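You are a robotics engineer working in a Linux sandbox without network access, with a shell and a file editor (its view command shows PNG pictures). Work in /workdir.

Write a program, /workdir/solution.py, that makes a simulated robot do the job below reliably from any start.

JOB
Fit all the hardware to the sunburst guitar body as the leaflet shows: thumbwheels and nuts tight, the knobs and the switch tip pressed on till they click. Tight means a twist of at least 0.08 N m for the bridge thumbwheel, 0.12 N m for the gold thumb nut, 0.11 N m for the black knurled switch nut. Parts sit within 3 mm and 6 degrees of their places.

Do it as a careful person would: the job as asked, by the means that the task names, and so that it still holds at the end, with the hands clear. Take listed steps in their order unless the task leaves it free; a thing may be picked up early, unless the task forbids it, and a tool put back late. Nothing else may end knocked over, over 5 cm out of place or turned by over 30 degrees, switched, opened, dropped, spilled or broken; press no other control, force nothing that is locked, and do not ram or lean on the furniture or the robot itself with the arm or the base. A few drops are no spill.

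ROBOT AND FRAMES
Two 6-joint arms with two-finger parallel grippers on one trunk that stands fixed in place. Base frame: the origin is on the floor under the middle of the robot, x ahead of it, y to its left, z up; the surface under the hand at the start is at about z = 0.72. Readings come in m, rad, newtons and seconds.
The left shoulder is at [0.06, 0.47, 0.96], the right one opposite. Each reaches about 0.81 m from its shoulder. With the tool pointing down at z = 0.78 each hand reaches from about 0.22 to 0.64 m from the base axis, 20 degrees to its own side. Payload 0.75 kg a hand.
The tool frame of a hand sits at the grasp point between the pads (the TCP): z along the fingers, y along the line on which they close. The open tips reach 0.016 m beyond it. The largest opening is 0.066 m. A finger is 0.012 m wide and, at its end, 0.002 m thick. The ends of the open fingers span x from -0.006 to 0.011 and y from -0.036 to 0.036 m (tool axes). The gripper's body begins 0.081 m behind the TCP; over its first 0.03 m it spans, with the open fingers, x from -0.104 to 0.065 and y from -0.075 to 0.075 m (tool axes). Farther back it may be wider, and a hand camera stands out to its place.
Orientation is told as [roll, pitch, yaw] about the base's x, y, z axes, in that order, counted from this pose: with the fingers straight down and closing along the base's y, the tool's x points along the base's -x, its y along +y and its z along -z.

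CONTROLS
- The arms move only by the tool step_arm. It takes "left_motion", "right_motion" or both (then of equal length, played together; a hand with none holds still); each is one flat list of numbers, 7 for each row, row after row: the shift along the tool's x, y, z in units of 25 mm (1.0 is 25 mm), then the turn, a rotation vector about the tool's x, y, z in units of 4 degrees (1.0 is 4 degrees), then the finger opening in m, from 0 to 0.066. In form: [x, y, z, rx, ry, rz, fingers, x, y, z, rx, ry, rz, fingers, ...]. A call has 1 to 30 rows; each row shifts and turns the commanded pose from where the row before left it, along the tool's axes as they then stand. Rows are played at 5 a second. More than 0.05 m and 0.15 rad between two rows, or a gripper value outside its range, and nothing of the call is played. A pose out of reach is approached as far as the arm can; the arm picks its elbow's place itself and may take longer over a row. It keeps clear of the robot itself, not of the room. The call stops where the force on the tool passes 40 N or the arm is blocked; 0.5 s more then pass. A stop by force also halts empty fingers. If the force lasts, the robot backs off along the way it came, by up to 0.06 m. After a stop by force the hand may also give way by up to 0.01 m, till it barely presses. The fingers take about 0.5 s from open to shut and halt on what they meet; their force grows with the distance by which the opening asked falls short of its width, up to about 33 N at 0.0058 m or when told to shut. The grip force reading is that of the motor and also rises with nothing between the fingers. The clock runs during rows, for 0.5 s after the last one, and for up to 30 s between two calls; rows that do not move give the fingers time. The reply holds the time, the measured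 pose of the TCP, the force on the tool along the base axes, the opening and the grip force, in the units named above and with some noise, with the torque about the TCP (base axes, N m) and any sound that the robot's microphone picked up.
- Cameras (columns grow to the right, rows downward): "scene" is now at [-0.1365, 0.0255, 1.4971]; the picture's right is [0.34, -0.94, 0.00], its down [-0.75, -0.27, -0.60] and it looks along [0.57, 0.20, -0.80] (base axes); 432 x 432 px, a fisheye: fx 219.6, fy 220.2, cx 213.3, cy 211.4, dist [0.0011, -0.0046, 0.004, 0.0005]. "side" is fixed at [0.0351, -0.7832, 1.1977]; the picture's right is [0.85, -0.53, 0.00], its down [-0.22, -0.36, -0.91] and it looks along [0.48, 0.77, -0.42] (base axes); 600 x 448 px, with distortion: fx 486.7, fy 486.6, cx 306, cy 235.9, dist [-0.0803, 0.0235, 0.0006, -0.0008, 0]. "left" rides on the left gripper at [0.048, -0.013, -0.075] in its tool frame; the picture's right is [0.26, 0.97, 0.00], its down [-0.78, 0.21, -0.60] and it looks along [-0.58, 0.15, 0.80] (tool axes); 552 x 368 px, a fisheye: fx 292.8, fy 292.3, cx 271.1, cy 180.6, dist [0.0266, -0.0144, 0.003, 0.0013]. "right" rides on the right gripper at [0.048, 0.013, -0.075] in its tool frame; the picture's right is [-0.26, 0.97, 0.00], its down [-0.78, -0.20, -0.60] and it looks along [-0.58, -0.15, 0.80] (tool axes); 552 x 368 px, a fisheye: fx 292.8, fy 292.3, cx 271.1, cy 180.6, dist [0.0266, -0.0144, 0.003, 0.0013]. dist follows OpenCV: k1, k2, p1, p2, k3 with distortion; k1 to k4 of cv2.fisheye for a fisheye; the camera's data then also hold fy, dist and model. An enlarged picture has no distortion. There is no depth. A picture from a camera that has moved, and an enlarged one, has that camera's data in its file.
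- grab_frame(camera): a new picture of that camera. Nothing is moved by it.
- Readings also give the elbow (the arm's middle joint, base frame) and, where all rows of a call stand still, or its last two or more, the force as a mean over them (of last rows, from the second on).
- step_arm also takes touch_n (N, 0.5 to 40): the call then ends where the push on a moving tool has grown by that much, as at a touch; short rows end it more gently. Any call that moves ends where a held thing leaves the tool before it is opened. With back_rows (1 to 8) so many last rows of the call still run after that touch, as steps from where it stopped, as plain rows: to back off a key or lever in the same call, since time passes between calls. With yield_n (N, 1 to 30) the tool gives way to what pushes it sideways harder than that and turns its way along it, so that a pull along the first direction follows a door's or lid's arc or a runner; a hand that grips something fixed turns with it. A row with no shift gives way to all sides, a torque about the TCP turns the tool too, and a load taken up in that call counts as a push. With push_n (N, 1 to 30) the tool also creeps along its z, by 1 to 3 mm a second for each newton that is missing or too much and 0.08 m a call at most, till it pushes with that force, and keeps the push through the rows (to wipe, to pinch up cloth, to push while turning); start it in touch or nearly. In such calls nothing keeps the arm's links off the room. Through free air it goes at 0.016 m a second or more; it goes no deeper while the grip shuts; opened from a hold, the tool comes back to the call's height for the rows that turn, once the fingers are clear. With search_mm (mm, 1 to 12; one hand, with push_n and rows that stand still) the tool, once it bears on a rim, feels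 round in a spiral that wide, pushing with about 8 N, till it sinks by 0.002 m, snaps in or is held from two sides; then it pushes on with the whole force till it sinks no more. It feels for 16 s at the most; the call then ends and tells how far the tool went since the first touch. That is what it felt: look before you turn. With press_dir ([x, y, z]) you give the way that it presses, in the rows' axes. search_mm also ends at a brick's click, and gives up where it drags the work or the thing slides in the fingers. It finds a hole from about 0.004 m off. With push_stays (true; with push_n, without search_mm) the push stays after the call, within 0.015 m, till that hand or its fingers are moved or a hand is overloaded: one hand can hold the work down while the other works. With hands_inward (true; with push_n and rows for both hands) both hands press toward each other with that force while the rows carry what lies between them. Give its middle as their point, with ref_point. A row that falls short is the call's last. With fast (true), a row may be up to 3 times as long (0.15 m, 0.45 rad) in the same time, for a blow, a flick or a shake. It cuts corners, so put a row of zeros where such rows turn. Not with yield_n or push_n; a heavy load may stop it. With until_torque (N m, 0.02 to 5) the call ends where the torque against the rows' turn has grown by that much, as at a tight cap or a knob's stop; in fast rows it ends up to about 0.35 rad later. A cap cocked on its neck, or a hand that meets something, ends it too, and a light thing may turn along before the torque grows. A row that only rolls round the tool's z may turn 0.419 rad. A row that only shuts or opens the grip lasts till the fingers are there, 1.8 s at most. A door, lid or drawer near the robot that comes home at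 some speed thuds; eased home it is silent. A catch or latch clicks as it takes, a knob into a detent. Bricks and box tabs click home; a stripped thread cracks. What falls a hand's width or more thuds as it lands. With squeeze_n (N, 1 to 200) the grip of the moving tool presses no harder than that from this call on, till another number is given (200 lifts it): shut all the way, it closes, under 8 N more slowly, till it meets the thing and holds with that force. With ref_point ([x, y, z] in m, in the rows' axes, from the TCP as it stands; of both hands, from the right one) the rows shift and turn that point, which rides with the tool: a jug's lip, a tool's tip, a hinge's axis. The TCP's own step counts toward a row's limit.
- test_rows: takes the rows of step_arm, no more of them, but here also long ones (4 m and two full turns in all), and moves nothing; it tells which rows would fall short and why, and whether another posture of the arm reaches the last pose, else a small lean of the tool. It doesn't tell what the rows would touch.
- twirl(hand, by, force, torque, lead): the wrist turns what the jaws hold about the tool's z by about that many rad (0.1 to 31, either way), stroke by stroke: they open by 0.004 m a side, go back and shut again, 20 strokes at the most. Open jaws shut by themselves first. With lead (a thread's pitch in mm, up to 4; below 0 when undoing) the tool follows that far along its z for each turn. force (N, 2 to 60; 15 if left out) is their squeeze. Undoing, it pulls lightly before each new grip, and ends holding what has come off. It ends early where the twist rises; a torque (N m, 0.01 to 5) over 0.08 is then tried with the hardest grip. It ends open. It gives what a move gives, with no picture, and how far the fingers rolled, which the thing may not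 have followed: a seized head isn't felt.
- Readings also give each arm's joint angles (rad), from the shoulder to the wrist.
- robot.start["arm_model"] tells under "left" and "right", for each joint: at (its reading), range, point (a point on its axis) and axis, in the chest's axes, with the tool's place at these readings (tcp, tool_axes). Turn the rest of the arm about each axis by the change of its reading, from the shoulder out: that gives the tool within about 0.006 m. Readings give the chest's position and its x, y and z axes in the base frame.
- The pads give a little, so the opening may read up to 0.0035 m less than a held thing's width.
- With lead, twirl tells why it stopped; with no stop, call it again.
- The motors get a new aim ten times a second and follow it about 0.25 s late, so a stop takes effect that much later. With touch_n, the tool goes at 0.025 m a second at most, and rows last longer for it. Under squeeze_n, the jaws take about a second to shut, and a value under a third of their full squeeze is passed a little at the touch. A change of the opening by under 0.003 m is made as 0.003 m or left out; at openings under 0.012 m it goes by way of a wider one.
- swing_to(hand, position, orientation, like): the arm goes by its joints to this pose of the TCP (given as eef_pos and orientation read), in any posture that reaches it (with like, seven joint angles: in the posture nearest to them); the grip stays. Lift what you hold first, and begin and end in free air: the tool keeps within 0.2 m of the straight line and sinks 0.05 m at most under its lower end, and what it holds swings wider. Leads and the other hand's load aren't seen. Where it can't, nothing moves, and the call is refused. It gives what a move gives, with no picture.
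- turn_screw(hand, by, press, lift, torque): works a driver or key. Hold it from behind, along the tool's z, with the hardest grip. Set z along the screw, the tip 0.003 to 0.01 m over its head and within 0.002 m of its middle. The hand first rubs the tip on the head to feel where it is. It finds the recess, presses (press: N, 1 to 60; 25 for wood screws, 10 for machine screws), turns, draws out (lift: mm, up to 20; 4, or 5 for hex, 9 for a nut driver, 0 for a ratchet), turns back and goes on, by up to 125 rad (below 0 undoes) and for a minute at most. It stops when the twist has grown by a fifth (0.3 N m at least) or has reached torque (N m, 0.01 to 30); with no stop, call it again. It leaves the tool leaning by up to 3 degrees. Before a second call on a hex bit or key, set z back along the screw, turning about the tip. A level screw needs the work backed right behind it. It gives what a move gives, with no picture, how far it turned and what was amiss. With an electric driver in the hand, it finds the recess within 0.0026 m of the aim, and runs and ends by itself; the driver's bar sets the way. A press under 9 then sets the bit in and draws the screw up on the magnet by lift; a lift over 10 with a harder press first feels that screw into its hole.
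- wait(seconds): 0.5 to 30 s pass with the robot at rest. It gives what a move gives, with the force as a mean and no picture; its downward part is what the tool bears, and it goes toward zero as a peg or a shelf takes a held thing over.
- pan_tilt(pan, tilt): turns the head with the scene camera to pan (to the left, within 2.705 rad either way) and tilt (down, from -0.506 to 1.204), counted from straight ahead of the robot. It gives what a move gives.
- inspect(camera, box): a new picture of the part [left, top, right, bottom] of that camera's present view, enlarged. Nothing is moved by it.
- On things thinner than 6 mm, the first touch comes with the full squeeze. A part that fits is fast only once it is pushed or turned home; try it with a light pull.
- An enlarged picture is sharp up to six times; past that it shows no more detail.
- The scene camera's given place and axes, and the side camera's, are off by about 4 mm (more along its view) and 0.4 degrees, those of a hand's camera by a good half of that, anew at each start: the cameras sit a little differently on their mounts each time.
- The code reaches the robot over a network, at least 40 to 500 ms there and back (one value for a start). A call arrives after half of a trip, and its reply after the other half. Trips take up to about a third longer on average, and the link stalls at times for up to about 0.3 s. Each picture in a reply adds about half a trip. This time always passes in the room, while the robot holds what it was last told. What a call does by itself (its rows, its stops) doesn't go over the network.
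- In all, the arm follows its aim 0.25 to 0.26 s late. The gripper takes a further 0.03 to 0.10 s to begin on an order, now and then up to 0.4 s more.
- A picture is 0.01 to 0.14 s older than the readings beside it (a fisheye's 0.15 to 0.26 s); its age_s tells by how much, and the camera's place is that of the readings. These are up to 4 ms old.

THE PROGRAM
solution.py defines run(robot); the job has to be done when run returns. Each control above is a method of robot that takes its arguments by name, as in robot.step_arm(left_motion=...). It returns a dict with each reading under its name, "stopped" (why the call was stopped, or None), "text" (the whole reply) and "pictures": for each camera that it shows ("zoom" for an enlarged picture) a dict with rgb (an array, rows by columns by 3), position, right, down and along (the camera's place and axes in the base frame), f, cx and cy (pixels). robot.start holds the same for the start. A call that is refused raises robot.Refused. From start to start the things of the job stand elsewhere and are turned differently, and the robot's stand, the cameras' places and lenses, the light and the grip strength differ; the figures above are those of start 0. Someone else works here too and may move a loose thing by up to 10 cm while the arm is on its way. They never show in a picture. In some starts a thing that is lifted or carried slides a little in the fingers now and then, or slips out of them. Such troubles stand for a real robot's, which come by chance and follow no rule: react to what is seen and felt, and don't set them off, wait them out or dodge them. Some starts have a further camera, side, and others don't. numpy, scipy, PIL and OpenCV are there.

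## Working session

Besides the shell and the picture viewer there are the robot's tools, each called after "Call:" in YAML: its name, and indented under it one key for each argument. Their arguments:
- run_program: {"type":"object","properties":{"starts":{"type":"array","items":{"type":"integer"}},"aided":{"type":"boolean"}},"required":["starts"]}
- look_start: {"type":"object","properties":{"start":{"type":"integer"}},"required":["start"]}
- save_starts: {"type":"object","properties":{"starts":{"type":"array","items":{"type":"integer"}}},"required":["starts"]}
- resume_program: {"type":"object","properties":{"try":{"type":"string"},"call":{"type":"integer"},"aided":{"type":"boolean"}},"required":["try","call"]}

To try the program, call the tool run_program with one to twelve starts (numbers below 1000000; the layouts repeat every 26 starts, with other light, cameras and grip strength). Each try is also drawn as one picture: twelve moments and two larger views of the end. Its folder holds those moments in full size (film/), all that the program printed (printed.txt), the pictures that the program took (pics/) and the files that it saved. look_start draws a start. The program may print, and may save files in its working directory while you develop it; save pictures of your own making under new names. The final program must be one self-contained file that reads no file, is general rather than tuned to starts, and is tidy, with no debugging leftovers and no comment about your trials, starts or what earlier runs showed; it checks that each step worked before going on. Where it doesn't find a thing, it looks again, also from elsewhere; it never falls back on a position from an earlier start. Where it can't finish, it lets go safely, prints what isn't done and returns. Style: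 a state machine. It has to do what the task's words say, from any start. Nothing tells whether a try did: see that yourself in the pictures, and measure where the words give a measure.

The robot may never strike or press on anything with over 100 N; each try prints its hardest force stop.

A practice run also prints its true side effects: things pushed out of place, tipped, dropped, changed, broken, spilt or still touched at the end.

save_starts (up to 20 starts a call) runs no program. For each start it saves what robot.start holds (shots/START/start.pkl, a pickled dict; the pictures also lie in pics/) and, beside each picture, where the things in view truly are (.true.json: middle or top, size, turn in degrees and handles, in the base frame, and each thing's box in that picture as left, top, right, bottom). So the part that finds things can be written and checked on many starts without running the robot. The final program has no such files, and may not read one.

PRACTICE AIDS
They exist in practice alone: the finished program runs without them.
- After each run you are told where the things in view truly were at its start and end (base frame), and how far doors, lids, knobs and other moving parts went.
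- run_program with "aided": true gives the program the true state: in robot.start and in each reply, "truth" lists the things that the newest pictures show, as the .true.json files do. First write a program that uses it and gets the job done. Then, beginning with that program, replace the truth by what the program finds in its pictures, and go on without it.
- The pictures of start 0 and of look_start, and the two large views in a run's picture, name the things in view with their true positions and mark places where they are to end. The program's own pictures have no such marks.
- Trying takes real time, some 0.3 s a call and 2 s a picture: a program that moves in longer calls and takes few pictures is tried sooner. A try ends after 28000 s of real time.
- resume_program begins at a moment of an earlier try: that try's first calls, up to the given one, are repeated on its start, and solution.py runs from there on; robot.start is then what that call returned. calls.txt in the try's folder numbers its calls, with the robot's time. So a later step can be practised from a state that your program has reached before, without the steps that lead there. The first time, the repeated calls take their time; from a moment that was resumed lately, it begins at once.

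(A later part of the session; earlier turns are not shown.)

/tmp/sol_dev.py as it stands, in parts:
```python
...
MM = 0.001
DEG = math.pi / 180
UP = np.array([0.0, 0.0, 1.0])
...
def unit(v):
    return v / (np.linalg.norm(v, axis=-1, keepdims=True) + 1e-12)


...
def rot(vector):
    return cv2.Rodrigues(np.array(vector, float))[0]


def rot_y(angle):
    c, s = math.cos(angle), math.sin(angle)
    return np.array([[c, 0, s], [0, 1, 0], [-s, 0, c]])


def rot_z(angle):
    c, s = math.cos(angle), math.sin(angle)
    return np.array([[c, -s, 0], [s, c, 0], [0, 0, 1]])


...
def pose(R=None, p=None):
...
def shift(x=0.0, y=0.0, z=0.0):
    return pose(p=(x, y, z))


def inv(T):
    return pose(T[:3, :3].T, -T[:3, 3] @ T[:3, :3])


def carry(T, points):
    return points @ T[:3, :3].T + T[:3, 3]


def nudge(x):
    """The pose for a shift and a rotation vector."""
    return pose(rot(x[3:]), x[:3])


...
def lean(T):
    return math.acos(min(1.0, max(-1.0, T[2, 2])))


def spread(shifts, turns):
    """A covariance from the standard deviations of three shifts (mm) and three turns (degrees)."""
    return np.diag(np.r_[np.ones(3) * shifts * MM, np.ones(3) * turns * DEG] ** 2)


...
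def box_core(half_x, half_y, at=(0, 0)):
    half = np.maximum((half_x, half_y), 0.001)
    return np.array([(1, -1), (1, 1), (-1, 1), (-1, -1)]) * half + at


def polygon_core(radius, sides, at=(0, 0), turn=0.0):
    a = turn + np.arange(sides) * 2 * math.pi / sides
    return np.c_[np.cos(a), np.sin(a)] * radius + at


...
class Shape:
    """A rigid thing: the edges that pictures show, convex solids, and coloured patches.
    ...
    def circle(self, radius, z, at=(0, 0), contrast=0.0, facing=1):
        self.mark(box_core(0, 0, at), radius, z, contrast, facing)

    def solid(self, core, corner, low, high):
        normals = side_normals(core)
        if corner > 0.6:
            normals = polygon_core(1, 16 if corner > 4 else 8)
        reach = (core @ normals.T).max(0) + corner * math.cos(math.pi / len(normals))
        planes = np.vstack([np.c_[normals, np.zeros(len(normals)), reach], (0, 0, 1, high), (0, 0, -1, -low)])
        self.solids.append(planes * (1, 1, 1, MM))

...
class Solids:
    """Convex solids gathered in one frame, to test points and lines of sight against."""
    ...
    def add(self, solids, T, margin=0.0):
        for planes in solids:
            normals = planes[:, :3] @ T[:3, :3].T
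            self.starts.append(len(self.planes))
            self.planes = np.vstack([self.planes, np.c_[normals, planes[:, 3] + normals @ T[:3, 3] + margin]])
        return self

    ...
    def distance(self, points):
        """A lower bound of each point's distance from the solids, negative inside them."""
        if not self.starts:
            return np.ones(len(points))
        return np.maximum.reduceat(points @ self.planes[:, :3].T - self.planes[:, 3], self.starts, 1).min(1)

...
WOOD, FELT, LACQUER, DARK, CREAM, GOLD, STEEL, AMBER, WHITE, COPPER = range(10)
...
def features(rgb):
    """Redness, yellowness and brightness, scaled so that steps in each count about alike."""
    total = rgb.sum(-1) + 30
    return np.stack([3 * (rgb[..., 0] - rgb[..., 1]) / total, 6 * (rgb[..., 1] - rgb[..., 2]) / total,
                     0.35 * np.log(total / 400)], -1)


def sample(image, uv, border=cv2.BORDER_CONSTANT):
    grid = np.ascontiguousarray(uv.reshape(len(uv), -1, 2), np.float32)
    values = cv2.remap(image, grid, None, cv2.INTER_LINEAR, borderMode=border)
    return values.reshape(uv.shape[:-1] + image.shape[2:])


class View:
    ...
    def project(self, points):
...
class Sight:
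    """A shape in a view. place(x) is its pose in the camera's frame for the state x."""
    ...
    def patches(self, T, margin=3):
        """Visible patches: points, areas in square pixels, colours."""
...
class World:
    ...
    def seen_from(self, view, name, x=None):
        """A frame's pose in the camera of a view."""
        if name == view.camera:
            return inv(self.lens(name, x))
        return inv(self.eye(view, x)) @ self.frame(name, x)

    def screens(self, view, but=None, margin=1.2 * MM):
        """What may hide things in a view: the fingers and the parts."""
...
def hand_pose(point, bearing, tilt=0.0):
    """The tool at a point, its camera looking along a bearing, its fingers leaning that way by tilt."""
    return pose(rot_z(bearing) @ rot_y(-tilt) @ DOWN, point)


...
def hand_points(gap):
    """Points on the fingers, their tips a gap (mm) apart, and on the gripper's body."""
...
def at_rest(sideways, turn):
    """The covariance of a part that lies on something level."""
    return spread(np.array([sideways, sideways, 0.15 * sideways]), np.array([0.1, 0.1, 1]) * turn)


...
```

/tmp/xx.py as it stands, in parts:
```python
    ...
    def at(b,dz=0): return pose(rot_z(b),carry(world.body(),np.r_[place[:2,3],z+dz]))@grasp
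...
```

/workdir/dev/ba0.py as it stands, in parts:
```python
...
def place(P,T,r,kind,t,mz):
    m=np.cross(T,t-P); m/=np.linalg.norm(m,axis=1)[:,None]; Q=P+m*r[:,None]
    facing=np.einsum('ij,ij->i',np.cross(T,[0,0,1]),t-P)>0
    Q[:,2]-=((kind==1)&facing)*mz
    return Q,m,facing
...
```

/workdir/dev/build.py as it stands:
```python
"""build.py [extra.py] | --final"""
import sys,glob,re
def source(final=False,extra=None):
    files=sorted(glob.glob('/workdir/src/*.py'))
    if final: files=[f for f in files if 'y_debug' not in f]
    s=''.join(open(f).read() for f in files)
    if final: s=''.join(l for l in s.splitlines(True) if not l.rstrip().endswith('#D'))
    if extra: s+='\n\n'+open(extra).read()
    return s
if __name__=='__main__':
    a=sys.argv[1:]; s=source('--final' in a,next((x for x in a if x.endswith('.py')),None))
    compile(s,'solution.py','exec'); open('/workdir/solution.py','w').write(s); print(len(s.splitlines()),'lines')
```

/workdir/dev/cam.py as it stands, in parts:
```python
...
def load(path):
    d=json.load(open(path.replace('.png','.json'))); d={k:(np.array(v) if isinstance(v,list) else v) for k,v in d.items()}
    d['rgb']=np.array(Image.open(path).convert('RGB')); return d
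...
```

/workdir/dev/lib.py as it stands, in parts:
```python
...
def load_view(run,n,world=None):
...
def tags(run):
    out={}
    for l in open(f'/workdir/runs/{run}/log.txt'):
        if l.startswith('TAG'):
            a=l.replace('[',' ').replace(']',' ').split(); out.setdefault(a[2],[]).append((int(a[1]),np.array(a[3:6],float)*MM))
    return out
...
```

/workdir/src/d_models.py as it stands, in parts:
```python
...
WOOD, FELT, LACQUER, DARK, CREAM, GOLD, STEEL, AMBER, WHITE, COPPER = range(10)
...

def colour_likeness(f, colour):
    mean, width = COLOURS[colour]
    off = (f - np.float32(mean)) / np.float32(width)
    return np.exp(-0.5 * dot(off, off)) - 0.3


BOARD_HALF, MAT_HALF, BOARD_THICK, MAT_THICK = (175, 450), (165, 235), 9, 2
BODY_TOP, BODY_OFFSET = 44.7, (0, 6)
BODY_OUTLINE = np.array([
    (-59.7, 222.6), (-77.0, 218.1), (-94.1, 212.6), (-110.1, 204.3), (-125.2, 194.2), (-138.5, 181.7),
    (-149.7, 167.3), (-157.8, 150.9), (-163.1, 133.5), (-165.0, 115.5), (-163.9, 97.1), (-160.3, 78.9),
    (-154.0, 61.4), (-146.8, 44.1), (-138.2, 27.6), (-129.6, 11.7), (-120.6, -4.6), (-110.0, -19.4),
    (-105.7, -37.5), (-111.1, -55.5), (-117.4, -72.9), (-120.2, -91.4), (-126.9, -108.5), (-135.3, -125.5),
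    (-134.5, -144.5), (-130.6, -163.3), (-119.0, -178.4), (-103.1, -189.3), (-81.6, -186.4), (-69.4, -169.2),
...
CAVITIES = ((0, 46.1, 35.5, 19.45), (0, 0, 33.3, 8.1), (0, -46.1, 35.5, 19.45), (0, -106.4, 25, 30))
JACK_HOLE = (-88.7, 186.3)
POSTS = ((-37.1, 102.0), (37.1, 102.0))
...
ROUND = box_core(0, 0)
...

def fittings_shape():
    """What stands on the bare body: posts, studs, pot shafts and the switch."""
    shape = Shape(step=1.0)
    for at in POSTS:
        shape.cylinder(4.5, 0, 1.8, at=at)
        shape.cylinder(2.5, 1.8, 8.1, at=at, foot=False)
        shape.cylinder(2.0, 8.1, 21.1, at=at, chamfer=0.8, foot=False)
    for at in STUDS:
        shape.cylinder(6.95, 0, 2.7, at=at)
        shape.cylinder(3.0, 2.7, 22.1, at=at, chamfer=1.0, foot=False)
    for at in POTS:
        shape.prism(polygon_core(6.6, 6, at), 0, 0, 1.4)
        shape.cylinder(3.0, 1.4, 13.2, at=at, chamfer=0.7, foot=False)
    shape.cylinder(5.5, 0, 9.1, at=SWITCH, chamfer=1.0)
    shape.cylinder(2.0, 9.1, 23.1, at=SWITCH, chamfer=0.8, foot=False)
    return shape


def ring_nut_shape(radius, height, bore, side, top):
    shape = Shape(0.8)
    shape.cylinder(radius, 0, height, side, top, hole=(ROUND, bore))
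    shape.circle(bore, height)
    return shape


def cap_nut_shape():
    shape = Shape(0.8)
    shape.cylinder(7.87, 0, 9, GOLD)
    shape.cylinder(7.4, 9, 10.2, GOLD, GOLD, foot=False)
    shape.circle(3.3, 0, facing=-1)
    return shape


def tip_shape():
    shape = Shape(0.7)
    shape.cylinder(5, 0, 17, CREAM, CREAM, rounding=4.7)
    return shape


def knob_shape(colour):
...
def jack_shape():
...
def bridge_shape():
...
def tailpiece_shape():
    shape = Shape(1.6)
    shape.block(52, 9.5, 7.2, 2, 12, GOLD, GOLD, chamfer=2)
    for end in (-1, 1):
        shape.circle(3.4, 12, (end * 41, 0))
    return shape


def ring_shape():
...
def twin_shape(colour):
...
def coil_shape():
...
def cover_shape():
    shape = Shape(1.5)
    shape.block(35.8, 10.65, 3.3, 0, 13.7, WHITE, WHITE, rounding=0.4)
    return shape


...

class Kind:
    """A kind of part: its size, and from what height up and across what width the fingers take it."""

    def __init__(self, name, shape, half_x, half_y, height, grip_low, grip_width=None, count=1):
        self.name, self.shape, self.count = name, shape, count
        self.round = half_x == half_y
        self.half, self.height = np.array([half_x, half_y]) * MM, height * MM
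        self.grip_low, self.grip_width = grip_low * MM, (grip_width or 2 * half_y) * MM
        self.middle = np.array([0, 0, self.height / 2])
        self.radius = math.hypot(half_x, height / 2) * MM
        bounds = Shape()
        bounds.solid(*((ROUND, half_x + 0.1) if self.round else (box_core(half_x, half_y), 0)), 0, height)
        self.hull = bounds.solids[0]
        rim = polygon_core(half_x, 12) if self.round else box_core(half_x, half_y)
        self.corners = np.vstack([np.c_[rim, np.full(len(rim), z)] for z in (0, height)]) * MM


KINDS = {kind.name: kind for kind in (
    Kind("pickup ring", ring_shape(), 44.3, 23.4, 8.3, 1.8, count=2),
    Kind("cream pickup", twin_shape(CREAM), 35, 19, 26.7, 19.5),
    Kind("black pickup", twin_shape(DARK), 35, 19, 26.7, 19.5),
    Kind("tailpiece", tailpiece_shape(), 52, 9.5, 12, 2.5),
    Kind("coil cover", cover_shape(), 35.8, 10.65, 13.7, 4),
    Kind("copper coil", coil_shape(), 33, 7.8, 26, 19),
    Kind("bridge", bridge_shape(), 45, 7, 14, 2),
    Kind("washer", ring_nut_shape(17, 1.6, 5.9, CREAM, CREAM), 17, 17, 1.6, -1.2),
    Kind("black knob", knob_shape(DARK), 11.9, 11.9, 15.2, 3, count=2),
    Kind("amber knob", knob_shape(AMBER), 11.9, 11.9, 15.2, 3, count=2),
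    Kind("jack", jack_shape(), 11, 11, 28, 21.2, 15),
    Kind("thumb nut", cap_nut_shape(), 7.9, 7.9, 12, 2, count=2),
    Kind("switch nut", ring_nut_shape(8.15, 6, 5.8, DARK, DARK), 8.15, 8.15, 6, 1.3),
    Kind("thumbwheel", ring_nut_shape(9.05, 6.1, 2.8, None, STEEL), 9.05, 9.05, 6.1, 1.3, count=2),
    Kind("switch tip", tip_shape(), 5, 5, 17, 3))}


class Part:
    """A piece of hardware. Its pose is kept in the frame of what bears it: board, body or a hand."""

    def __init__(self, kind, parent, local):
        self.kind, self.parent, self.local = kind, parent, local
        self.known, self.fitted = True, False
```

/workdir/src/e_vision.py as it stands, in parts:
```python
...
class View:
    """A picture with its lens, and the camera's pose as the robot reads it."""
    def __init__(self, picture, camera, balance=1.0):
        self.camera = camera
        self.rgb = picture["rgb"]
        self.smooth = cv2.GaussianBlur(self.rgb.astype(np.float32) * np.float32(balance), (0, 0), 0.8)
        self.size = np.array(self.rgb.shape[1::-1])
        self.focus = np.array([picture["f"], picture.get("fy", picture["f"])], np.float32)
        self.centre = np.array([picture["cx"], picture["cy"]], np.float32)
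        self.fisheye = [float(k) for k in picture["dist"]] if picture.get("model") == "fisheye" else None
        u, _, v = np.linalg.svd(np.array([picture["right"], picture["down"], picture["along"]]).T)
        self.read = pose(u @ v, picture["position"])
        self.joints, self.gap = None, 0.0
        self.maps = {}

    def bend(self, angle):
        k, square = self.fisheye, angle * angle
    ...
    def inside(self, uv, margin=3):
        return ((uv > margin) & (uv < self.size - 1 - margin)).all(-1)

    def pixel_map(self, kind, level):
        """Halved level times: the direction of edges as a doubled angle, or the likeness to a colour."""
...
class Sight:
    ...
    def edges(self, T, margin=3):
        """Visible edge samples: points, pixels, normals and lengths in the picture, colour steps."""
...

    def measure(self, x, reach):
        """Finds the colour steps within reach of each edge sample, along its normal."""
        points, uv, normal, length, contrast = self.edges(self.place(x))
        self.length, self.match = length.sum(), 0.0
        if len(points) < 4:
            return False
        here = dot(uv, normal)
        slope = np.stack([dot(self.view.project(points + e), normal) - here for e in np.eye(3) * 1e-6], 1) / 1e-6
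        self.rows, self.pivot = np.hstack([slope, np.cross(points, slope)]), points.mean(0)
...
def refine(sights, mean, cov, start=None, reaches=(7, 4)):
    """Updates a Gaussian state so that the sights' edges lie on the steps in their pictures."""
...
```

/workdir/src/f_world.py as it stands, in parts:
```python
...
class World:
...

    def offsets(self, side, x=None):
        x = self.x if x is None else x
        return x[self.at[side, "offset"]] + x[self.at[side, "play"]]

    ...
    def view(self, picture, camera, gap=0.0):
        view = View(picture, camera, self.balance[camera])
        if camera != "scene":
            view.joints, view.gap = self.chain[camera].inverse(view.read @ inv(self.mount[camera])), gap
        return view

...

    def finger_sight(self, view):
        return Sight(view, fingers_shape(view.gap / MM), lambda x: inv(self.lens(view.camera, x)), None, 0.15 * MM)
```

View /tmp/m1.png

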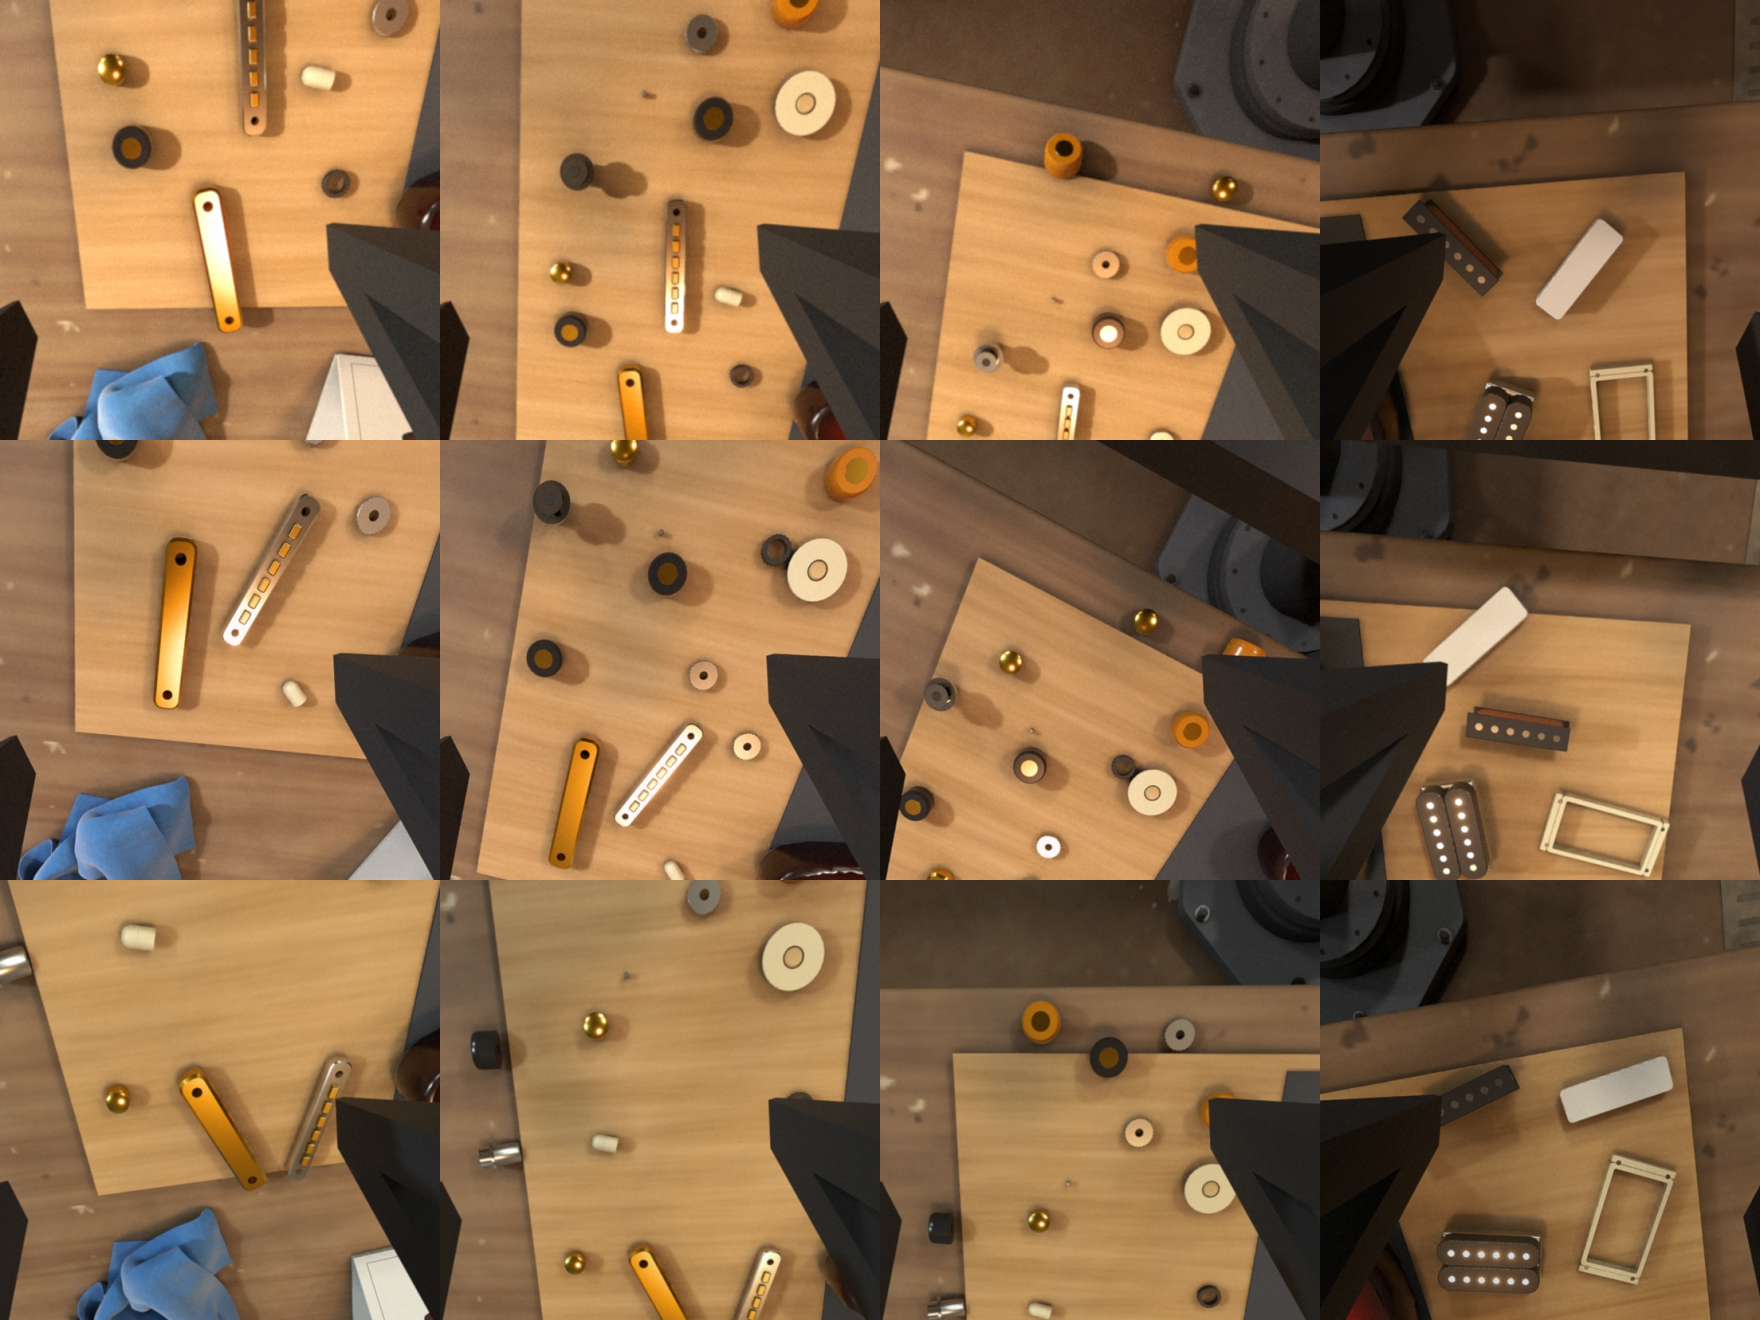

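```bash
cd /workdir; cat > /tmp/k.py <<'E'
exec(open('/workdir/dev/lib.py').read())
import re,collections
from scipy.optimize import least_squares
D=[r for f in glob.glob('runs/017_*/*.pkl') for r in pickle.load(open(f,'rb'))]
R=[]
for s,y,z,b,t,gap,r in D:
    m=re.match(r"\w+ hand would fall short: row 2 \(row 2: the arm would meet the robot's body; short by ([\d.]+)",r)
    if m:
        T=hand_pose((.1+float(m[1]),y,z),b,t); R.append((s,T,y,z,b,t,gap))
print(len(R))
for z in (.735,.85):
  for t in (0,30,-30):
    A=sorted([(round(r[4]/DEG*(1 if r[0]=='left' else -1)),round(abs(r[2])*100),round(r[1][0,3]*1e3)) for r in R if abs(r[3]-z)<.016 and abs(r[5]/DEG-t)<1])
    print(z,t,A[::1+len(A)//22])
pickle.dump(R,open('/tmp/ko.pkl','wb'))
E
python3 /tmp/k.py
```

```text
446
0.735 0 [(-149, 32, 273), (-135, 56, 260), (-118, 31, 246), (-100, 52, 250), (-64, 37, 249), (-40, 53, 234), (-23, 14, 236), (-13, 31, 239), (-2, 25, 239), (7, 15, 234), (35, 30, 230), (52, 43, 242), (71, 25, 249), (74, 36, 249), (86, 50, 250), (92, 50, 250), (125, 29, 243)]
0.735 30 [(-144, 21, 208), (-104, 33, 240), (-90, 11, 250), (-59, 59, 269), (-26, 57, 266), (-9, 24, 271), (19, 35, 262), (52, 28, 271), (65, 31, 266), (104, 31, 238), (113, 31, 232), (133, 53, 217)]
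0.735 -30 [(-152, 46, 320), (-133, 23, 293), (-93, 42, 252), (-81, 53, 242), (-72, 37, 237), (-53, 47, 221), (-45, 29, 215), (-32, 28, 205), (-4, 56, 190), (43, 37, 214), (67, 46, 233), (88, 13, 247), (105, 47, 262), (121, 59, 269), (132, 43, 291), (153, 43, 321)]
0.85 0 [(-150, 37, 194), (-118, 17, 202), (-104, 40, 208), (-100, 13, 113), (-94, 47, 218), (-57, 59, 208), (-44, 13, 155), (-40, 33, 202), (-36, 30, 202), (-25, 42, 197), (-9, 39, 188), (1, 16, 167), (14, 44, 199), (25, 18, 177), (54, 18, 207), (74, 14, 116), (117, 41, 204), (121, 41, 195)]
0.85 30 [(-122, 54, 204), (-121, 36, 202), (-113, 48, 211), (-91, 50, 218), (-74, 59, 211), (-53, 50, 242), (-51, 30, 202), (-48, 23, 201), (-34, 36, 235), (-33, 53, 239), (-28, 42, 249), (30, 26, 192), (60, 41, 217), (63, 30, 205), (93, 27, 208), (107, 48, 211)]
0.85 -30 [(-90, 38, 186), (-81, 31, 196), (-76, 24, 109), (-76, 40, 192), (-72, 58, 205), (-66, 47, 211), (-22, 13, 141), (-16, 52, 192), (-13, 46, 186), (-12, 14, 112), (-5, 24, 164), (29, 29, 190), (46, 42, 204), (91, 52, 210), (100, 30, 202), (109, 36, 226), (118, 38, 249)]
```

```bash
cd /workdir; cat > /tmp/k2.py <<'E'
exec(open('/workdir/dev/lib.py').read())
from scipy.optimize import least_squares
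R=[r for r in pickle.load(open('/tmp/ko.pkl','rb')) if r[3]<.8]
Ts=np.array([r[1] for r in R]); 
def pts(p):
    xa,xc,ya,za,zb,wr,wz=p[:7]
    a=[(x,y,z) for x in np.linspace(-xa,xc,7) for y in (-ya,0,ya) for z in np.linspace(-za,-zb,5)]
    a+=[(wr*math.cos(t),wr*math.sin(t),z) for t in np.linspace(0,6.28,12) for z in np.linspace(-zb,-wz,4)]
    return np.array(a)*MM
def res(p):
    P=np.einsum('nij,kj->nki',Ts[:,:3,:3],pts(p))+Ts[:,None,:3,3]
    xb,z0,z1=p[7:]*MM
    d=np.maximum(P[...,0]-xb,np.maximum(z0-P[...,2],P[...,2]-z1)*1.0)
    return d.min(1)/MM
r=least_squares(res,[90,60,70,85,130,40,200,172,790,900],loss='soft_l1',f_scale=3,diff_step=.01)
print(r.x,np.percentile(res(r.x),[0,2,10,50,90,98,100]))
# existing points
for xb in (165,):
  for z0,z1 in ((.7,.9),(.7,.87),(.8,.87),(.8,.85),(.83,.87)):
    P=np.einsum('nij,kj->nki',Ts[:,:3,:3],hand_points(20)[1])+Ts[:,None,:3,3]
    d=np.maximum(P[...,0]-xb*MM,np.maximum(z0-P[...,2],P[...,2]-z1)).min(1)/MM
    print(xb,z0,z1,np.percentile(d,[0,2,10,50,90,98,100]))
# regression by the tool axes
X=np.array([[1,T[0,0],abs(T[0,0]),abs(T[0,1]),T[0,2],T[2,3]-.735] for T in Ts]); y=Ts[:,0,3]/MM
c=np.linalg.lstsq(X,y,rcond=None)[0]; print(c,np.percentile(y-X@c,[0,2,10,50,90,98,100]))
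for z in (.735,.75,.78):
    A=sorted([(round(r[4]/DEG),round(r[2]*100),round(r[1][0,3]*1e3),int(r[6]*100)) for r in R if abs(r[3]-z)<.001 and r[5]==0]); print(z,A)
E
python3 /tmp/k2.py
```

```text
[ 13.2   4.1  77.2 112.4  85.5  76.  213.5 231.7 862.4 865.9] [-1.4 -1.4 -1.3  0.   1.2  2.8  6.4]
165 0.7 0.9 [-64.8 -49.7 -40.1 -21.2  -0.7   7.7   9.4]
165 0.7 0.87 [-47.5 -43.5 -33.7 -14.    0.7   9.1   9.8]
165 0.8 0.87 [-34.7 -33.7 -26.5 -14.    1.3   9.1   9.8]
165 0.8 0.85 [-24.3 -24.  -21.7  -6.3   6.1  13.6  23. ]
165 0.83 0.87 [-19.7 -19.7 -16.6  -6.4   5.3   9.9  24.4]
[ 247.6    9.6   -2.8    3.5   86.9 -230.2] [-23.7 -16.3  -8.2  -0.3   7.4  19.7  38.7]
0.735 [(-130, 36, 253, 5), (-129, 45, 252, 2), (-108, 11, 250, 5), (-86, -50, 250, 5), (-79, 26, 250, 2), (-71, 55, 252, 5), (-66, -15, 249, 2), (-56, -29, 244, 5), (-41, -59, 218, 2), (-31, -20, 228, 2), (-6, 29, 239, 5), (-2, -35, 237, 5), (-2, 25, 239, 5), (-1, 48, 238, 2), (6, -12, 240, 5), (35, -34, 236, 5), (35, 30, 230, 2), (41, 55, 236, 2), (74, 36, 249, 5), (74, 42, 249, 2), (76, 19, 250, 5), (82, 39, 250, 5), (90, 17, 249, 5), (92, 14, 250, 5), (117, 37, 249, 2), (131, 35, 253, 5), (139, -51, 262, 5), (149, -32, 273, 5)]
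0.75 [(-145, -48, 264, 2), (-135, 56, 260, 5), (-125, 21, 243, 5), (-89, 49, 250, 2), (-73, -60, 244, 5), (-73, -20, 250, 5), (-71, -45, 250, 2), (-69, -52, 249, 5), (-64, 37, 249, 2), (-43, 33, 236, 5), (-38, -49, 233, 5), (-20, 18, 238, 5), (-14, 28, 239, 2), (-7, -15, 234, 5), (5, 51, 238, 5), (9, -56, 239, 5), (13, -31, 239, 5), (13, 54, 234, 2), (23, -26, 237, 5), (23, -14, 236, 2), (24, 43, 229, 5), (27, -16, 236, 5), (30, -15, 234, 2), (40, -53, 234, 5), (43, -52, 237, 5), (50, -12, 242, 2), (52, 43, 242, 2), (71, 25, 249, 2), (89, 10, 250, 2), (92, 50, 250, 5), (100, -52, 250, 2), (102, 23, 250, 2), (102, 25, 250, 5), (106, -27, 250, 5), (118, -39, 246, 5), (118, -31, 246, 2), (125, 29, 243, 2), (135, 31, 240, 2), (143, -39, 233, 2), (149, -41, 228, 5)]
0.78 [(-138, -49, 235, 5), (-137, 45, 236, 5), (-123, -59, 236, 2), (-116, -31, 237, 5), (-99, -34, 234, 5), (-89, -12, 232, 5), (-81, -37, 238, 2), (-72, 12, 239, 5), (-67, 26, 240, 5), (-59, 26, 240, 5), (-58, 47, 240, 2), (-44, 30, 234, 5), (-41, 27, 234, 2), (-35, -52, 230, 5), (-34, 48, 232, 2), (-6, 35, 206, 5), (-6, 49, 233, 2), (2, 55, 220, 5), (8, -30, 209, 2), (31, 19, 228, 2), (32, -52, 228, 5), (36, 26, 232, 5), (39, 47, 233, 5), (45, 40, 236, 5), (55, 32, 239, 5), (59, -32, 240, 2), (59, 13, 238, 2), (70, -48, 240, 2), (77, -36, 237, 2), (86, -39, 237, 2), (95, -30, 235, 5), (95, 46, 239, 2), (98, 16, 234, 2), (104, -42, 239, 5), (105, 39, 236, 2), (107, -17, 235, 2), (110, 20, 237, 2), (113, -30, 236, 2), (114, 25, 237, 2), (116, 51, 242, 5), (134, 57, 235, 5), (136, 40, 251, 5)]
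```

```bash
cd /workdir; cat > /tmp/k2.py <<'E'
exec(open('/workdir/dev/lib.py').read())
from scipy.optimize import minimize
R=[r for r in pickle.load(open('/tmp/ko.pkl','rb')) if r[3]<.9]
Ts=np.array([r[1] for r in R]); 
def pts(p):
    a=[]
    for (x0,x1,y),z in zip((p[:3],p[3:6],p[6:9]),(-76,-115,-190)):
        a.append([((x1 if math.cos(t)>0 else x0)*math.cos(t),y*math.sin(t),z) for t in np.arange(16)*math.pi/8])
    a=np.array(a); return np.vstack([a[0]+(a[1]-a[0])*s for s in np.linspace(0,1,6)]+[a[1]+(a[2]-a[1])*s for s in np.linspace(0,1,8)])*MM
def res(p):
    P=np.einsum('nij,kj->nki',Ts[:,:3,:3],pts(p))+Ts[:,None,:3,3]
    return (np.maximum(P[...,0]-p[9]*MM,2*(P[...,2]-p[10]*MM))).min(1)/MM
low=Ts[:,2,3]<.8
f=lambda p:np.mean(np.where((r:=res(p)[low])>0,12*r,-r))
r=minimize(f,[104,65,75,90,65,75,50,50,50,175,850],method='Powell'); print(r.x,r.fun); e=res(r.x); print(np.percentile(e[low],[0,2,10,50,90,98,100]),np.percentile(e[~low],[0,2,10,50,90,98,100]))
for b0,b1 in ((0,30),(30,70),(70,110),(110,180)):
    for t in (-30,-15,0,15,30):
        k=[e[i] for i,q in enumerate(R) if low[i] and b0<=abs(q[4])/DEG<b1 and abs(q[5]/DEG-t)<1]; print(b0,t,np.percentile(k,[0,50,100]),end=' | ')
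    print()
E
python3 /tmp/k2.py
```

```text
[ 51.3  65.7  76.  114.3 -79.5  70.9  50.   24.4  60.4 175.8 876.2] 8.274959953305151
[-37.9 -23.2 -15.3  -6.9  -0.1   1.2   2.5] [13.7 13.7 18.7 68.  99.7 99.7 99.7]
0 -30 [-12.6  -0.    2.4] | 0 -15 [-15.1 -13.5  -5.3] | 0 0 [-35.1  -5.4  -1.1] | 0 15 [-15.3  -7.1   1.3] | 0 30 [-10.8  -3.9   1.2] | 
30 -30 [-7.2 -1.4  0.3] | 30 -15 [-9.9 -8.  -0.3] | 30 0 [-28.1 -10.3  -1. ] | 30 15 [-19.4 -12.1   0.5] | 30 30 [-4.6 -3.7  0. ] | 
70 -30 [-22.1  -3.2   2.5] | 70 -15 [-18.5  -2.1   1.7] | 70 0 [-19.8  -1.8   1.6] | 70 15 [-14.5  -1.1   1.5] | 70 30 [-14.6  -2.    0.1] | 
110 -30 [-16.7  -6.5   1.2] | 110 -15 [-26.  -14.5  -0. ] | 110 0 [-37.9 -12.2  -0. ] | 110 15 [-18.3  -7.8  -1.1] | 110 30 [-2.3 -0.   0.2] | 
```

```bash
cd /workdir; cat > /tmp/t.py <<'E'
exec(open('/workdir/dev/lib.py').read())
np.set_printoptions(precision=2)
for run in sorted(os.listdir('runs')):
    if not run.startswith('017'): continue
    T=tags(run); out=[]
    for n,p in T['tile']:
        v,w=load_view(run,n); s=Sight(v,w.board_shape,lambda x:w.seen_from(v,'board',x),w.screens(v))
        P,a,c=s.patches(s.place(w.x)); rgb=np.median(sample(v.smooth,v.project(P[c==WOOD])),0); f=features(rgb)
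        out.append('%.2f %.2f %5.2f'%tuple(f))
    print(run[4:].ljust(8),' | '.join(out))
E
python3 /tmp/t.py; grep -h -o "body [0-9.]*/[0-9]*" runs/017*/log.txt | sed 's/body //; s/\// /' | awk '{b=int($1*10); h[b]++; L[b]+=$2} END{for(i=0;i<10;i++) if(h[i]) print i/10, h[i], L[i]/h[i]}'
```

```text
start0   0.39 0.75 -0.03 | 0.42 0.74 -0.08 | 0.46 0.77 -0.09 | 0.36 0.76  0.11 | 0.36 0.74  0.06 | 0.37 0.77  0.08
start1   0.36 0.69  0.06 | 0.38 0.66  0.02 | 0.41 0.65  0.02 | 0.25 0.54  0.14 | 0.26 0.57  0.15 | 0.28 0.59  0.10
start10  0.33 0.64  0.04 | 0.35 0.67  0.02 | 0.33 0.75  0.02 | 0.33 0.67  0.08 | 0.33 0.66  0.06 | 0.34 0.70  0.06
start12  0.33 0.76 -0.05 | 0.34 0.72 -0.07 | 0.32 0.70 -0.07 | 0.29 0.73  0.05 | 0.28 0.70  0.03 | 0.29 0.76  0.03
start13  0.40 0.77 -0.02 | 0.42 0.76 -0.03 | 0.42 0.78 -0.01 | 0.28 0.69  0.09 | 0.28 0.68  0.06 | 0.29 0.70  0.06
start2   0.47 0.78 -0.05 | 0.48 0.82 -0.10 | 0.50 0.82 -0.08 | 0.30 0.66  0.08 | 0.35 0.70  0.07 | 0.34 0.74  0.06
start3   0.33 0.77  0.10 | 0.31 0.78  0.14 | 0.28 0.74  0.11 | 0.35 0.77  0.11 | 0.35 0.76  0.07 | 0.35 0.76  0.11
start4   0.40 0.69  0.08 | 0.44 0.71  0.04 | 0.47 0.51  0.03 | 0.32 0.64  0.12 | 0.32 0.64  0.14 | 0.35 0.69  0.11
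start6   0.43 0.84  0.01 | 0.43 0.80  0.01 | 0.42 0.79 -0.01 | 0.36 0.79  0.03 | 0.35 0.78  0.04 | 0.36 0.82  0.04
start7   0.41 0.94 -0.00 | 0.46 0.93 -0.04 | 0.46 0.93 -0.02 | 0.28 0.73  0.08 | 0.30 0.77  0.07 | 0.30 0.78  0.09
start8   0.42 0.75 -0.02 | 0.38 0.78 -0.02 | 0.41 0.79 -0.03 | 0.33 0.70  0.07 | 0.31 0.69  0.04 | 0.34 0.74  0.04
start9   0.36 0.79 -0.01 | 0.35 0.80 -0.00 | 0.34 0.80  0.01 | 0.32 0.69  0.09 | 0.32 0.71  0.08 | 0.32 0.71  0.05
0.3 1 53
0.4 11 663.818
0.5 29 558.69
0.6 92 788.837
0.7 82 665.512
0.8 31 594.194
0.9 3 69
```

```bash
cd /workdir; python3 - <<'E'
import re
def sub(f,a,b,n=1):
    s=open(f).read(); assert a in s,(f,a); open(f,'w').write(s.replace(a,b,n))
# models
sub('src/d_models.py','''def fittings_shape():''','''@functools.lru_cache(maxsize=None)
def body_relief(margin):
    """Heights of the body on a grid of 1 mm with the origin at (300, 300), grown sideways by a margin."""
    relief = np.full((600, 600), -2 * BODY_TOP, np.float32)
    cv2.fillPoly(relief, [np.int32(BODY_OUTLINE + 300.5)], 0)
    for x, y, half_x, half_y in CAVITIES:
        cv2.fillPoly(relief, [np.int32(box_core(half_x, half_y, (x, y)) + 300.5)], -CAVITY_DEPTH)
    return cv2.dilate(relief, np.ones((2 * margin + 1,) * 2, np.uint8)) * MM


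def fittings_shape():''')
sub('src/d_models.py','JACK_HOLE = (','CAVITY_DEPTH = 14\nJACK_HOLE = (')
s=open('src/d_models.py').read()
i=s.index('class Kind:')
s=s[:i]+'''class Kind:
    """A kind of part: its size, where the fingers take it, and the leans (degrees) in which it can lie."""

    def __init__(self, name, shape, half_x, half_y, height, grip_low, grip_width=None, leans=()):
        self.name, self.shape, self.leans = name, shape, np.array((0, *leans)) * DEG
        self.round = half_x == half_y
        self.half, self.height = np.array([half_x, half_y]) * MM, height * MM
        self.grip_low, self.grip_width = grip_low * MM, (grip_width or 2 * half_y) * MM
        self.middle = np.array([0, 0, self.height / 2])
        self.radius = math.hypot(half_x, height / 2) * MM
        bounds = Shape()
        bounds.solid(*((ROUND, half_x + 0.1) if self.round else (box_core(half_x, half_y), 0)), 0, height)
        self.hull = bounds.solids[0]
        rim = polygon_core(half_x, 12) if self.round else box_core(half_x, half_y)
        self.corners = np.vstack([np.c_[rim, np.full(len(rim), z)] for z in (0, height)]) * MM
        self.skin = np.vstack([shape.edges[::3, (0, 1, 2, 12)], np.zeros(4)])


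KINDS = {kind.name: kind for kind in (
    Kind("pickup ring", ring_shape(), 44.3, 23.4, 8.3, 1.8),
    Kind("cream pickup", twin_shape(CREAM), 35, 19, 26.7, 19.5),
    Kind("black pickup", twin_shape(DARK), 35, 19, 26.7, 19.5),
    Kind("tailpiece", tailpiece_shape(), 52, 9.5, 12, 2.5),
    Kind("coil cover", cover_shape(), 35.8, 10.65, 13.7, 4),
    Kind("copper coil", coil_shape(), 33, 7.8, 26, 18),
    Kind("bridge", bridge_shape(), 45, 7, 14, 2),
    Kind("washer", ring_nut_shape(17, 1.6, 5.9, CREAM, CREAM), 17, 17, 1.6, -1.8),
    Kind("black knob", knob_shape(DARK), 11.9, 11.9, 15.2, 3, leans=(90, 180)),
    Kind("amber knob", knob_shape(AMBER), 11.9, 11.9, 15.2, 3, leans=(90, 180)),
    Kind("jack", jack_shape(), 11, 11, 28, 21.2, 15, leans=(77.5, 180)),
    Kind("thumb nut", cap_nut_shape(), 7.9, 7.9, 12, 2, leans=(90, 180)),
    Kind("switch nut", ring_nut_shape(8.15, 6, 5.8, DARK, DARK), 8.15, 8.15, 6, 1.3, leans=(90,)),
    Kind("thumbwheel", ring_nut_shape(9.05, 6.1, 2.8, None, STEEL), 9.05, 9.05, 6.1, 1.3, leans=(90,)),
    Kind("switch tip", tip_shape(), 5, 5, 17, 3, leans=(90,)))}


class Part:
    """A piece of hardware. Its pose is kept in the frame of what bears it: board, body or a hand."""

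    def __init__(self, kind, parent, local):
        self.kind, self.parent, self.local = kind, parent, local
        self.known, self.fitted = True, False
'''
open('src/d_models.py','w').write(s)
sub('src/f_world.py','''    def offsets(self''','''    def support(self, points, margin=0):
        """The height of table, board, mat or body under points, each grown sideways by a margin (mm)."""
        board, body = self.board(), self.body()
        flat = abs(carry(inv(board), points)[:, :2]) / MM - margin
        level = np.select([(flat < MAT_HALF).all(1), (flat < BOARD_HALF).all(1)], [MAT_THICK, 0], -BOARD_THICK)
        cell = np.clip(carry(inv(body), points)[:, :2] / MM + 300.5, 0, 599).astype(int)
        return np.maximum(board[2, 3] + level * MM, body[2, 3] + body_relief(margin)[cell[:, 1], cell[:, 0]])

    def settled(self, kind, T):
        """A part's pose, raised or lowered until it touches what lies under it."""
        points = carry(T, kind.skin[:, :3])
        return shift(z=(self.support(points) - points[:, 2] + kind.skin[:, 3]).max()) @ T

    def offsets(self''')
sub('src/f_world.py','''    def finger_sight''','''    def balance_colours(self, view):
        """Sets a camera's white balance from the board's wood, if the view shows enough of that."""
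        sight = Sight(view, self.board_shape, None, self.screens(view).add(self.body_solids, self.seen_from(view, "body")))
        points, _, colours = sight.patches(self.seen_from(view, "board"))
        if (colours == WOOD).sum() > 15:
            wood = np.median(sample(view.rgb, view.project(points[colours == WOOD])), 0)
            self.balance[view.camera] = WOOD_RGB / wood
            view.tint(self.balance[view.camera])

    def finger_sight''')
sub('src/d_models.py','''

def colour_likeness''','''WOOD_RGB = np.array([198.0, 145.0, 87.0])


def colour_likeness''')
sub('src/e_vision.py','''        self.smooth = cv2.GaussianBlur(self.rgb.astype(np.float32) * np.float32(balance), (0, 0), 0.8)
''','')
sub('src/e_vision.py','''        self.maps = {}

''','''        self.tint(balance)

    def tint(self, balance):
        self.smooth = cv2.GaussianBlur(self.rgb.astype(np.float32) * np.float32(balance), (0, 0), 0.8)
        self.maps = {}

''')
sub('src/e_vision.py','''    def measure(self, x, reach):''','''    def colour_match(self, x):
        """How well the patches have their colours, from -0.3 to 0.7."""
        points, area, colours = self.patches(self.place(x))
        if not len(points):
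            return 0.0
        f = features(sample(self.view.smooth, self.view.project(points)))
        return sum(colour_likeness(f[colours == c], c) @ area[colours == c] for c in set(colours)) / area.sum()

    def measure(self, x, reach):''')
open('src/h_find.py','w').write('''

# ---------------------------------------------------------------- finding parts

def plan_view(world, view, centre, size=340):
    """A view redrawn as if its camera looked straight down, with 1 mm to the pixel at a point."""
    eye = world.eye(view)
    down = pose(np.diag([1.0, -1.0, -1.0]), eye[:3, 3])
    middle = carry(inv(down), centre) / MM
    origin = size / 2 - middle[:2]
    rays = np.dstack([*(np.indices((size, size))[::-1] - origin[:, None, None]), np.full((size, size), middle[2])])
    uv = view.project(rays @ (inv(eye) @ down)[:3, :3].T)
    plan = View({"rgb": sample(view.smooth, uv, cv2.BORDER_REPLICATE), "f": middle[2], "cx": origin[0], "cy": origin[1],
                 "right": down[:3, 0], "down": down[:3, 1], "along": down[:3, 2], "position": eye[:3, 3]}, "plan")
    return plan, view.inside(uv, 10)


def resting(kind, point, turn, leaning):
    """A part's pose with its middle over a point of a level surface."""
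    T = pose(rot_z(turn) @ rot_y(leaning), point) @ shift(*-kind.middle)
    return shift(z=point[2] - (carry(T, kind.skin[:, :3])[:, 2] - kind.skin[:, 3]).min()) @ T


def likeness_map(plan, kind, T, level):
    """How well a part's edges and colours fit a plan view, for each shift of it from a pose at the middle."""
    sight, T = Sight(plan, kind.shape, None), inv(plan.read) @ T
    _, uv, normal, length, _ = sight.edges(T)
    spots, area, colours = sight.patches(T)
    weights = np.c_[normal[:, 0] ** 2 - normal[:, 1] ** 2, 2 * normal.prod(1)] * (length / length.sum())[:, None]
    layers = [(plan.pixel_map("edges", level)[..., i], uv, weights[:, i]) for i in (0, 1)]
    layers += [(plan.pixel_map(c, level), plan.project(spots[colours == c]), 0.6 * area[colours == c] / area.sum())
               for c in set(colours)]
    half, total = int((1.3 * kind.radius / MM + 8) / 2 ** level), 0.0
    for image, uv, weight in layers:
        kernel = np.zeros((2 * half + 1,) * 2, np.float32)
        cell = np.clip(np.round((uv - plan.size / 2) / 2 ** level).astype(int) + half, 0, 2 * half)
        np.add.at(kernel, (cell[:, 1], cell[:, 0]), weight)
        total = total + cv2.filter2D(image, -1, kernel, borderType=cv2.BORDER_CONSTANT)
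    return total


def rough_poses(plan, shown, centre, kind, leaning, count=4):
    """The poses at which a part that rests at the height of the centre fits a plan view best."""
    level = 0 if kind.round else 1
    turns = np.arange(0, 180, 7.5) if level else np.arange(0, 360, 20) if math.sin(leaning) > 0.5 else [0]
    poses = [resting(kind, centre, turn * DEG, leaning) for turn in turns]
    scores = np.array([likeness_map(plan, kind, T, level) for T in poses])
    best, found = scores.max(0) * shown[::2 ** level, ::2 ** level], []
    for _ in range(count):
        row, column = np.unravel_index(best.argmax(), best.shape)
        if best[row, column] < 0.3:
            break
        T = poses[scores[:, row, column].argmax()]
        step = (np.array([column, row]) * 2 ** level - plan.size / 2) * (1, -1)
        found.append(shift(*(step * (plan.read[2, 3] - T[2, 3] - kind.height) / plan.focus)) @ T)
        found[-1][3, 3] = 1; ROUGH.append(best[row, column])  #D
        cv2.circle(best, (int(column), int(row)), int(kind.half[1] / MM + 6) // 2 ** level, 0, -1)
    return found


def rest_guesses(world, kind, T, eye):
    """Ways for a part that is seen about at T to rest there, each with its covariance."""
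    top = carry(T, kind.middle) + UP * (kind.height / 2 if lean(T) < 1 else 0)
    slid = lambda rise: shift(*((eye - top) * rise / (eye[2] - top[2]))) @ T
    heights = world.support(np.vstack([carry(T, kind.corners), carry(T, kind.middle)]))
    bottom = (carry(T, kind.skin[:, :3])[:, 2] - kind.skin[:, 3]).min()
    level = np.kron(np.eye(2), T[:3, :3])
    cov = level.T @ at_rest(1.5, 4 if not kind.round else 8) @ level
    if kind.name == "washer":
        return [(slid(heights[-1] + rise - bottom), cov) for rise in (PEG_HEIGHT * MM, 0)]
    guesses = [(slid(height - bottom), cov) for height in np.unique(heights)]
    if 4 * MM < np.ptp(heights) < 20 * MM:
        uphill = unit((heights[:-1] - heights[:-1].mean()) @ carry(T, kind.corners) * (1, 1, 0))
        middle = carry(guesses[-1][0], kind.middle)
        for angle in (14, 30) if kind.round else (8, 20):
            tipped = pose(rot(np.cross(uphill, UP) * angle * DEG), middle) @ shift(*-middle) @ guesses[-1][0]
            guesses.append((world.settled(kind, tipped), spread(1.5, 6)))
    return guesses


class Find:
    """A part fitted to one view, and how well it explains what that shows."""

    def __init__(self, world, view, screens, kind, T, cov):
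        seen = inv(world.eye(view)) @ T
        sight = Sight(view, kind.shape, lambda x: seen @ nudge(x), screens, 0.15 * MM)
        keep = np.r_[np.ones(5), not kind.round]
        x, _ = refine([sight], np.zeros(6), cov * np.outer(keep, keep), None, (6, 4))
        whole = Sight(view, kind.shape, None).edges(sight.place(x), -200)[3].sum()
        self.kind, self.pose, self.shown = kind, T @ nudge(x), sight.length / max(whole, 1)
        self.match, self.colour = sight.match, sight.colour_match(x)
        self.quality = (self.match + 0.6 * self.colour) * min(1.0, self.shown / 0.85)
        self.size = whole * np.linalg.norm(seen[:3, 3]) / view.focus[0]
        self.view = view  #D

    def overlaps(self, kind, T):
        inner = carry(self.pose, self.kind.middle + 0.6 * (self.kind.corners - self.kind.middle))
        points = np.vstack([inner, carry(self.pose, self.kind.middle)])
        return Solids().add([kind.hull], T).distance(points).min() < 0


def finds_in(world, view, centre, kinds, leans=2):
    """Everything in a view that looks like one of the kinds, resting near the height of the centre."""
    plan, shown = plan_view(world, view, centre)
    screens, eye, finds = world.screens(view), world.eye(view)[:3, 3], []
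    for kind in kinds:
        for leaning in kind.leans[:leans]:
            for T in rough_poses(plan, shown, centre, kind, leaning):
                tries = [Find(world, view, screens, kind, *guess) for guess in rest_guesses(world, kind, T, eye)]
                finds.append(max(tries, key=lambda find: find.quality))
                finds[-1].rough = ROUGH.pop(0)  #D
    return finds
ROUGH = []  #D
''')
sub('src/d_models.py','BODY_TOP, BODY_OFFSET = 44.7, (0, 6)','BODY_TOP, BODY_OFFSET, PEG_HEIGHT = 44.7, (0, 6), 8')
E
cat > dev/det.py <<'E'
exec(open('/workdir/dev/lib.py').read())
exec(open('/workdir/dev/exp.py').read().split('def setup')[0])
import json,time
from multiprocessing import Pool
LEFT=['pickup ring','cream pickup','black pickup','coil cover','copper coil']
def one(run):
    out=[]; t=time.time()
    for n,p in tags(run)['tile']:
        v,w=load_view(run,n); v2,w2=load_view(run,n+1); w.x,w.cov=w2.x,w2.cov; w.balance_colours(v)
        ks=[k for k in KINDS.values() if (k.name in LEFT)==(v.camera=='left')]
        for f in finds_in(w,v,p,ks):
            out.append(dict(n=n,kind=f.kind.name,pose=f.pose,local=inv(w.board())@f.pose,shown=f.shown,match=f.match,colour=f.colour,q=f.quality,size=f.size,rough=f.rough))
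    print(run,len(out),'%.1f s'%(time.time()-t)); return out
if __name__=='__main__':
    runs=sorted(r for r in os.listdir('runs') if r.startswith('017'))
    pickle.dump(dict(zip(runs,Pool(2).map(one,runs))),open('/tmp/det.pkl','wb'))
E
time python3 dev/det.py; python3 -c "
import json,glob
f=glob.glob('/workdir/shots/0/pics/*scene*true.json')[0]; d=json.load(open(f)); print(str(d)[:600])"; ls shots
```

```text
017_start10 229 13.4 s
017_start12 224 14.5 s
017_start13 241 13.5 s
017_start2 234 12.7 s
017_start6 234 13.1 s
017_start7 234 13.2 s
017_start0 230 14.2 s
017_start1 231 13.8 s
017_start3 238 13.8 s
017_start4 235 13.1 s
017_start8 232 12.8 s
017_start9 222 13.4 s
{'time_s': 0.0, 'things': [{'name': 'cream twin-coil pickup', 'centre': [0.59, 0.335, 0.742], 'size': [0.038, 0.07, 0.027], 'yaw': -90.0, 'tilt': 0, 'foot_top_z': [0.729, 0.756], 'box': [197, 173, 206, 184]}, {'name': 'pickup ring', 'centre': [0.583, 0.433, 0.733], 'size': [0.047, 0.089, 0.009], 'yaw': 25.0, 'tilt': 0, 'foot_top_z': [0.729, 0.738], 'box': [175, 170, 193, 178]}, {'name': 'black twin-coil pickup', 'centre': [0.47, 0.321, 0.742], 'size': [0.038, 0.07, 0.027], 'yaw': -117.0, 'tilt': 0, 'foot_top_z': [0.729, 0.756], 'box': [188, 187, 204, 202]}, {'name': 'pickup ring', 'centre': [0
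0
1
10
11
12
13
2
3
4
5
6
7
8
9
real	1m21.610s
user	2m40.372s
sys	0m0.234s
```

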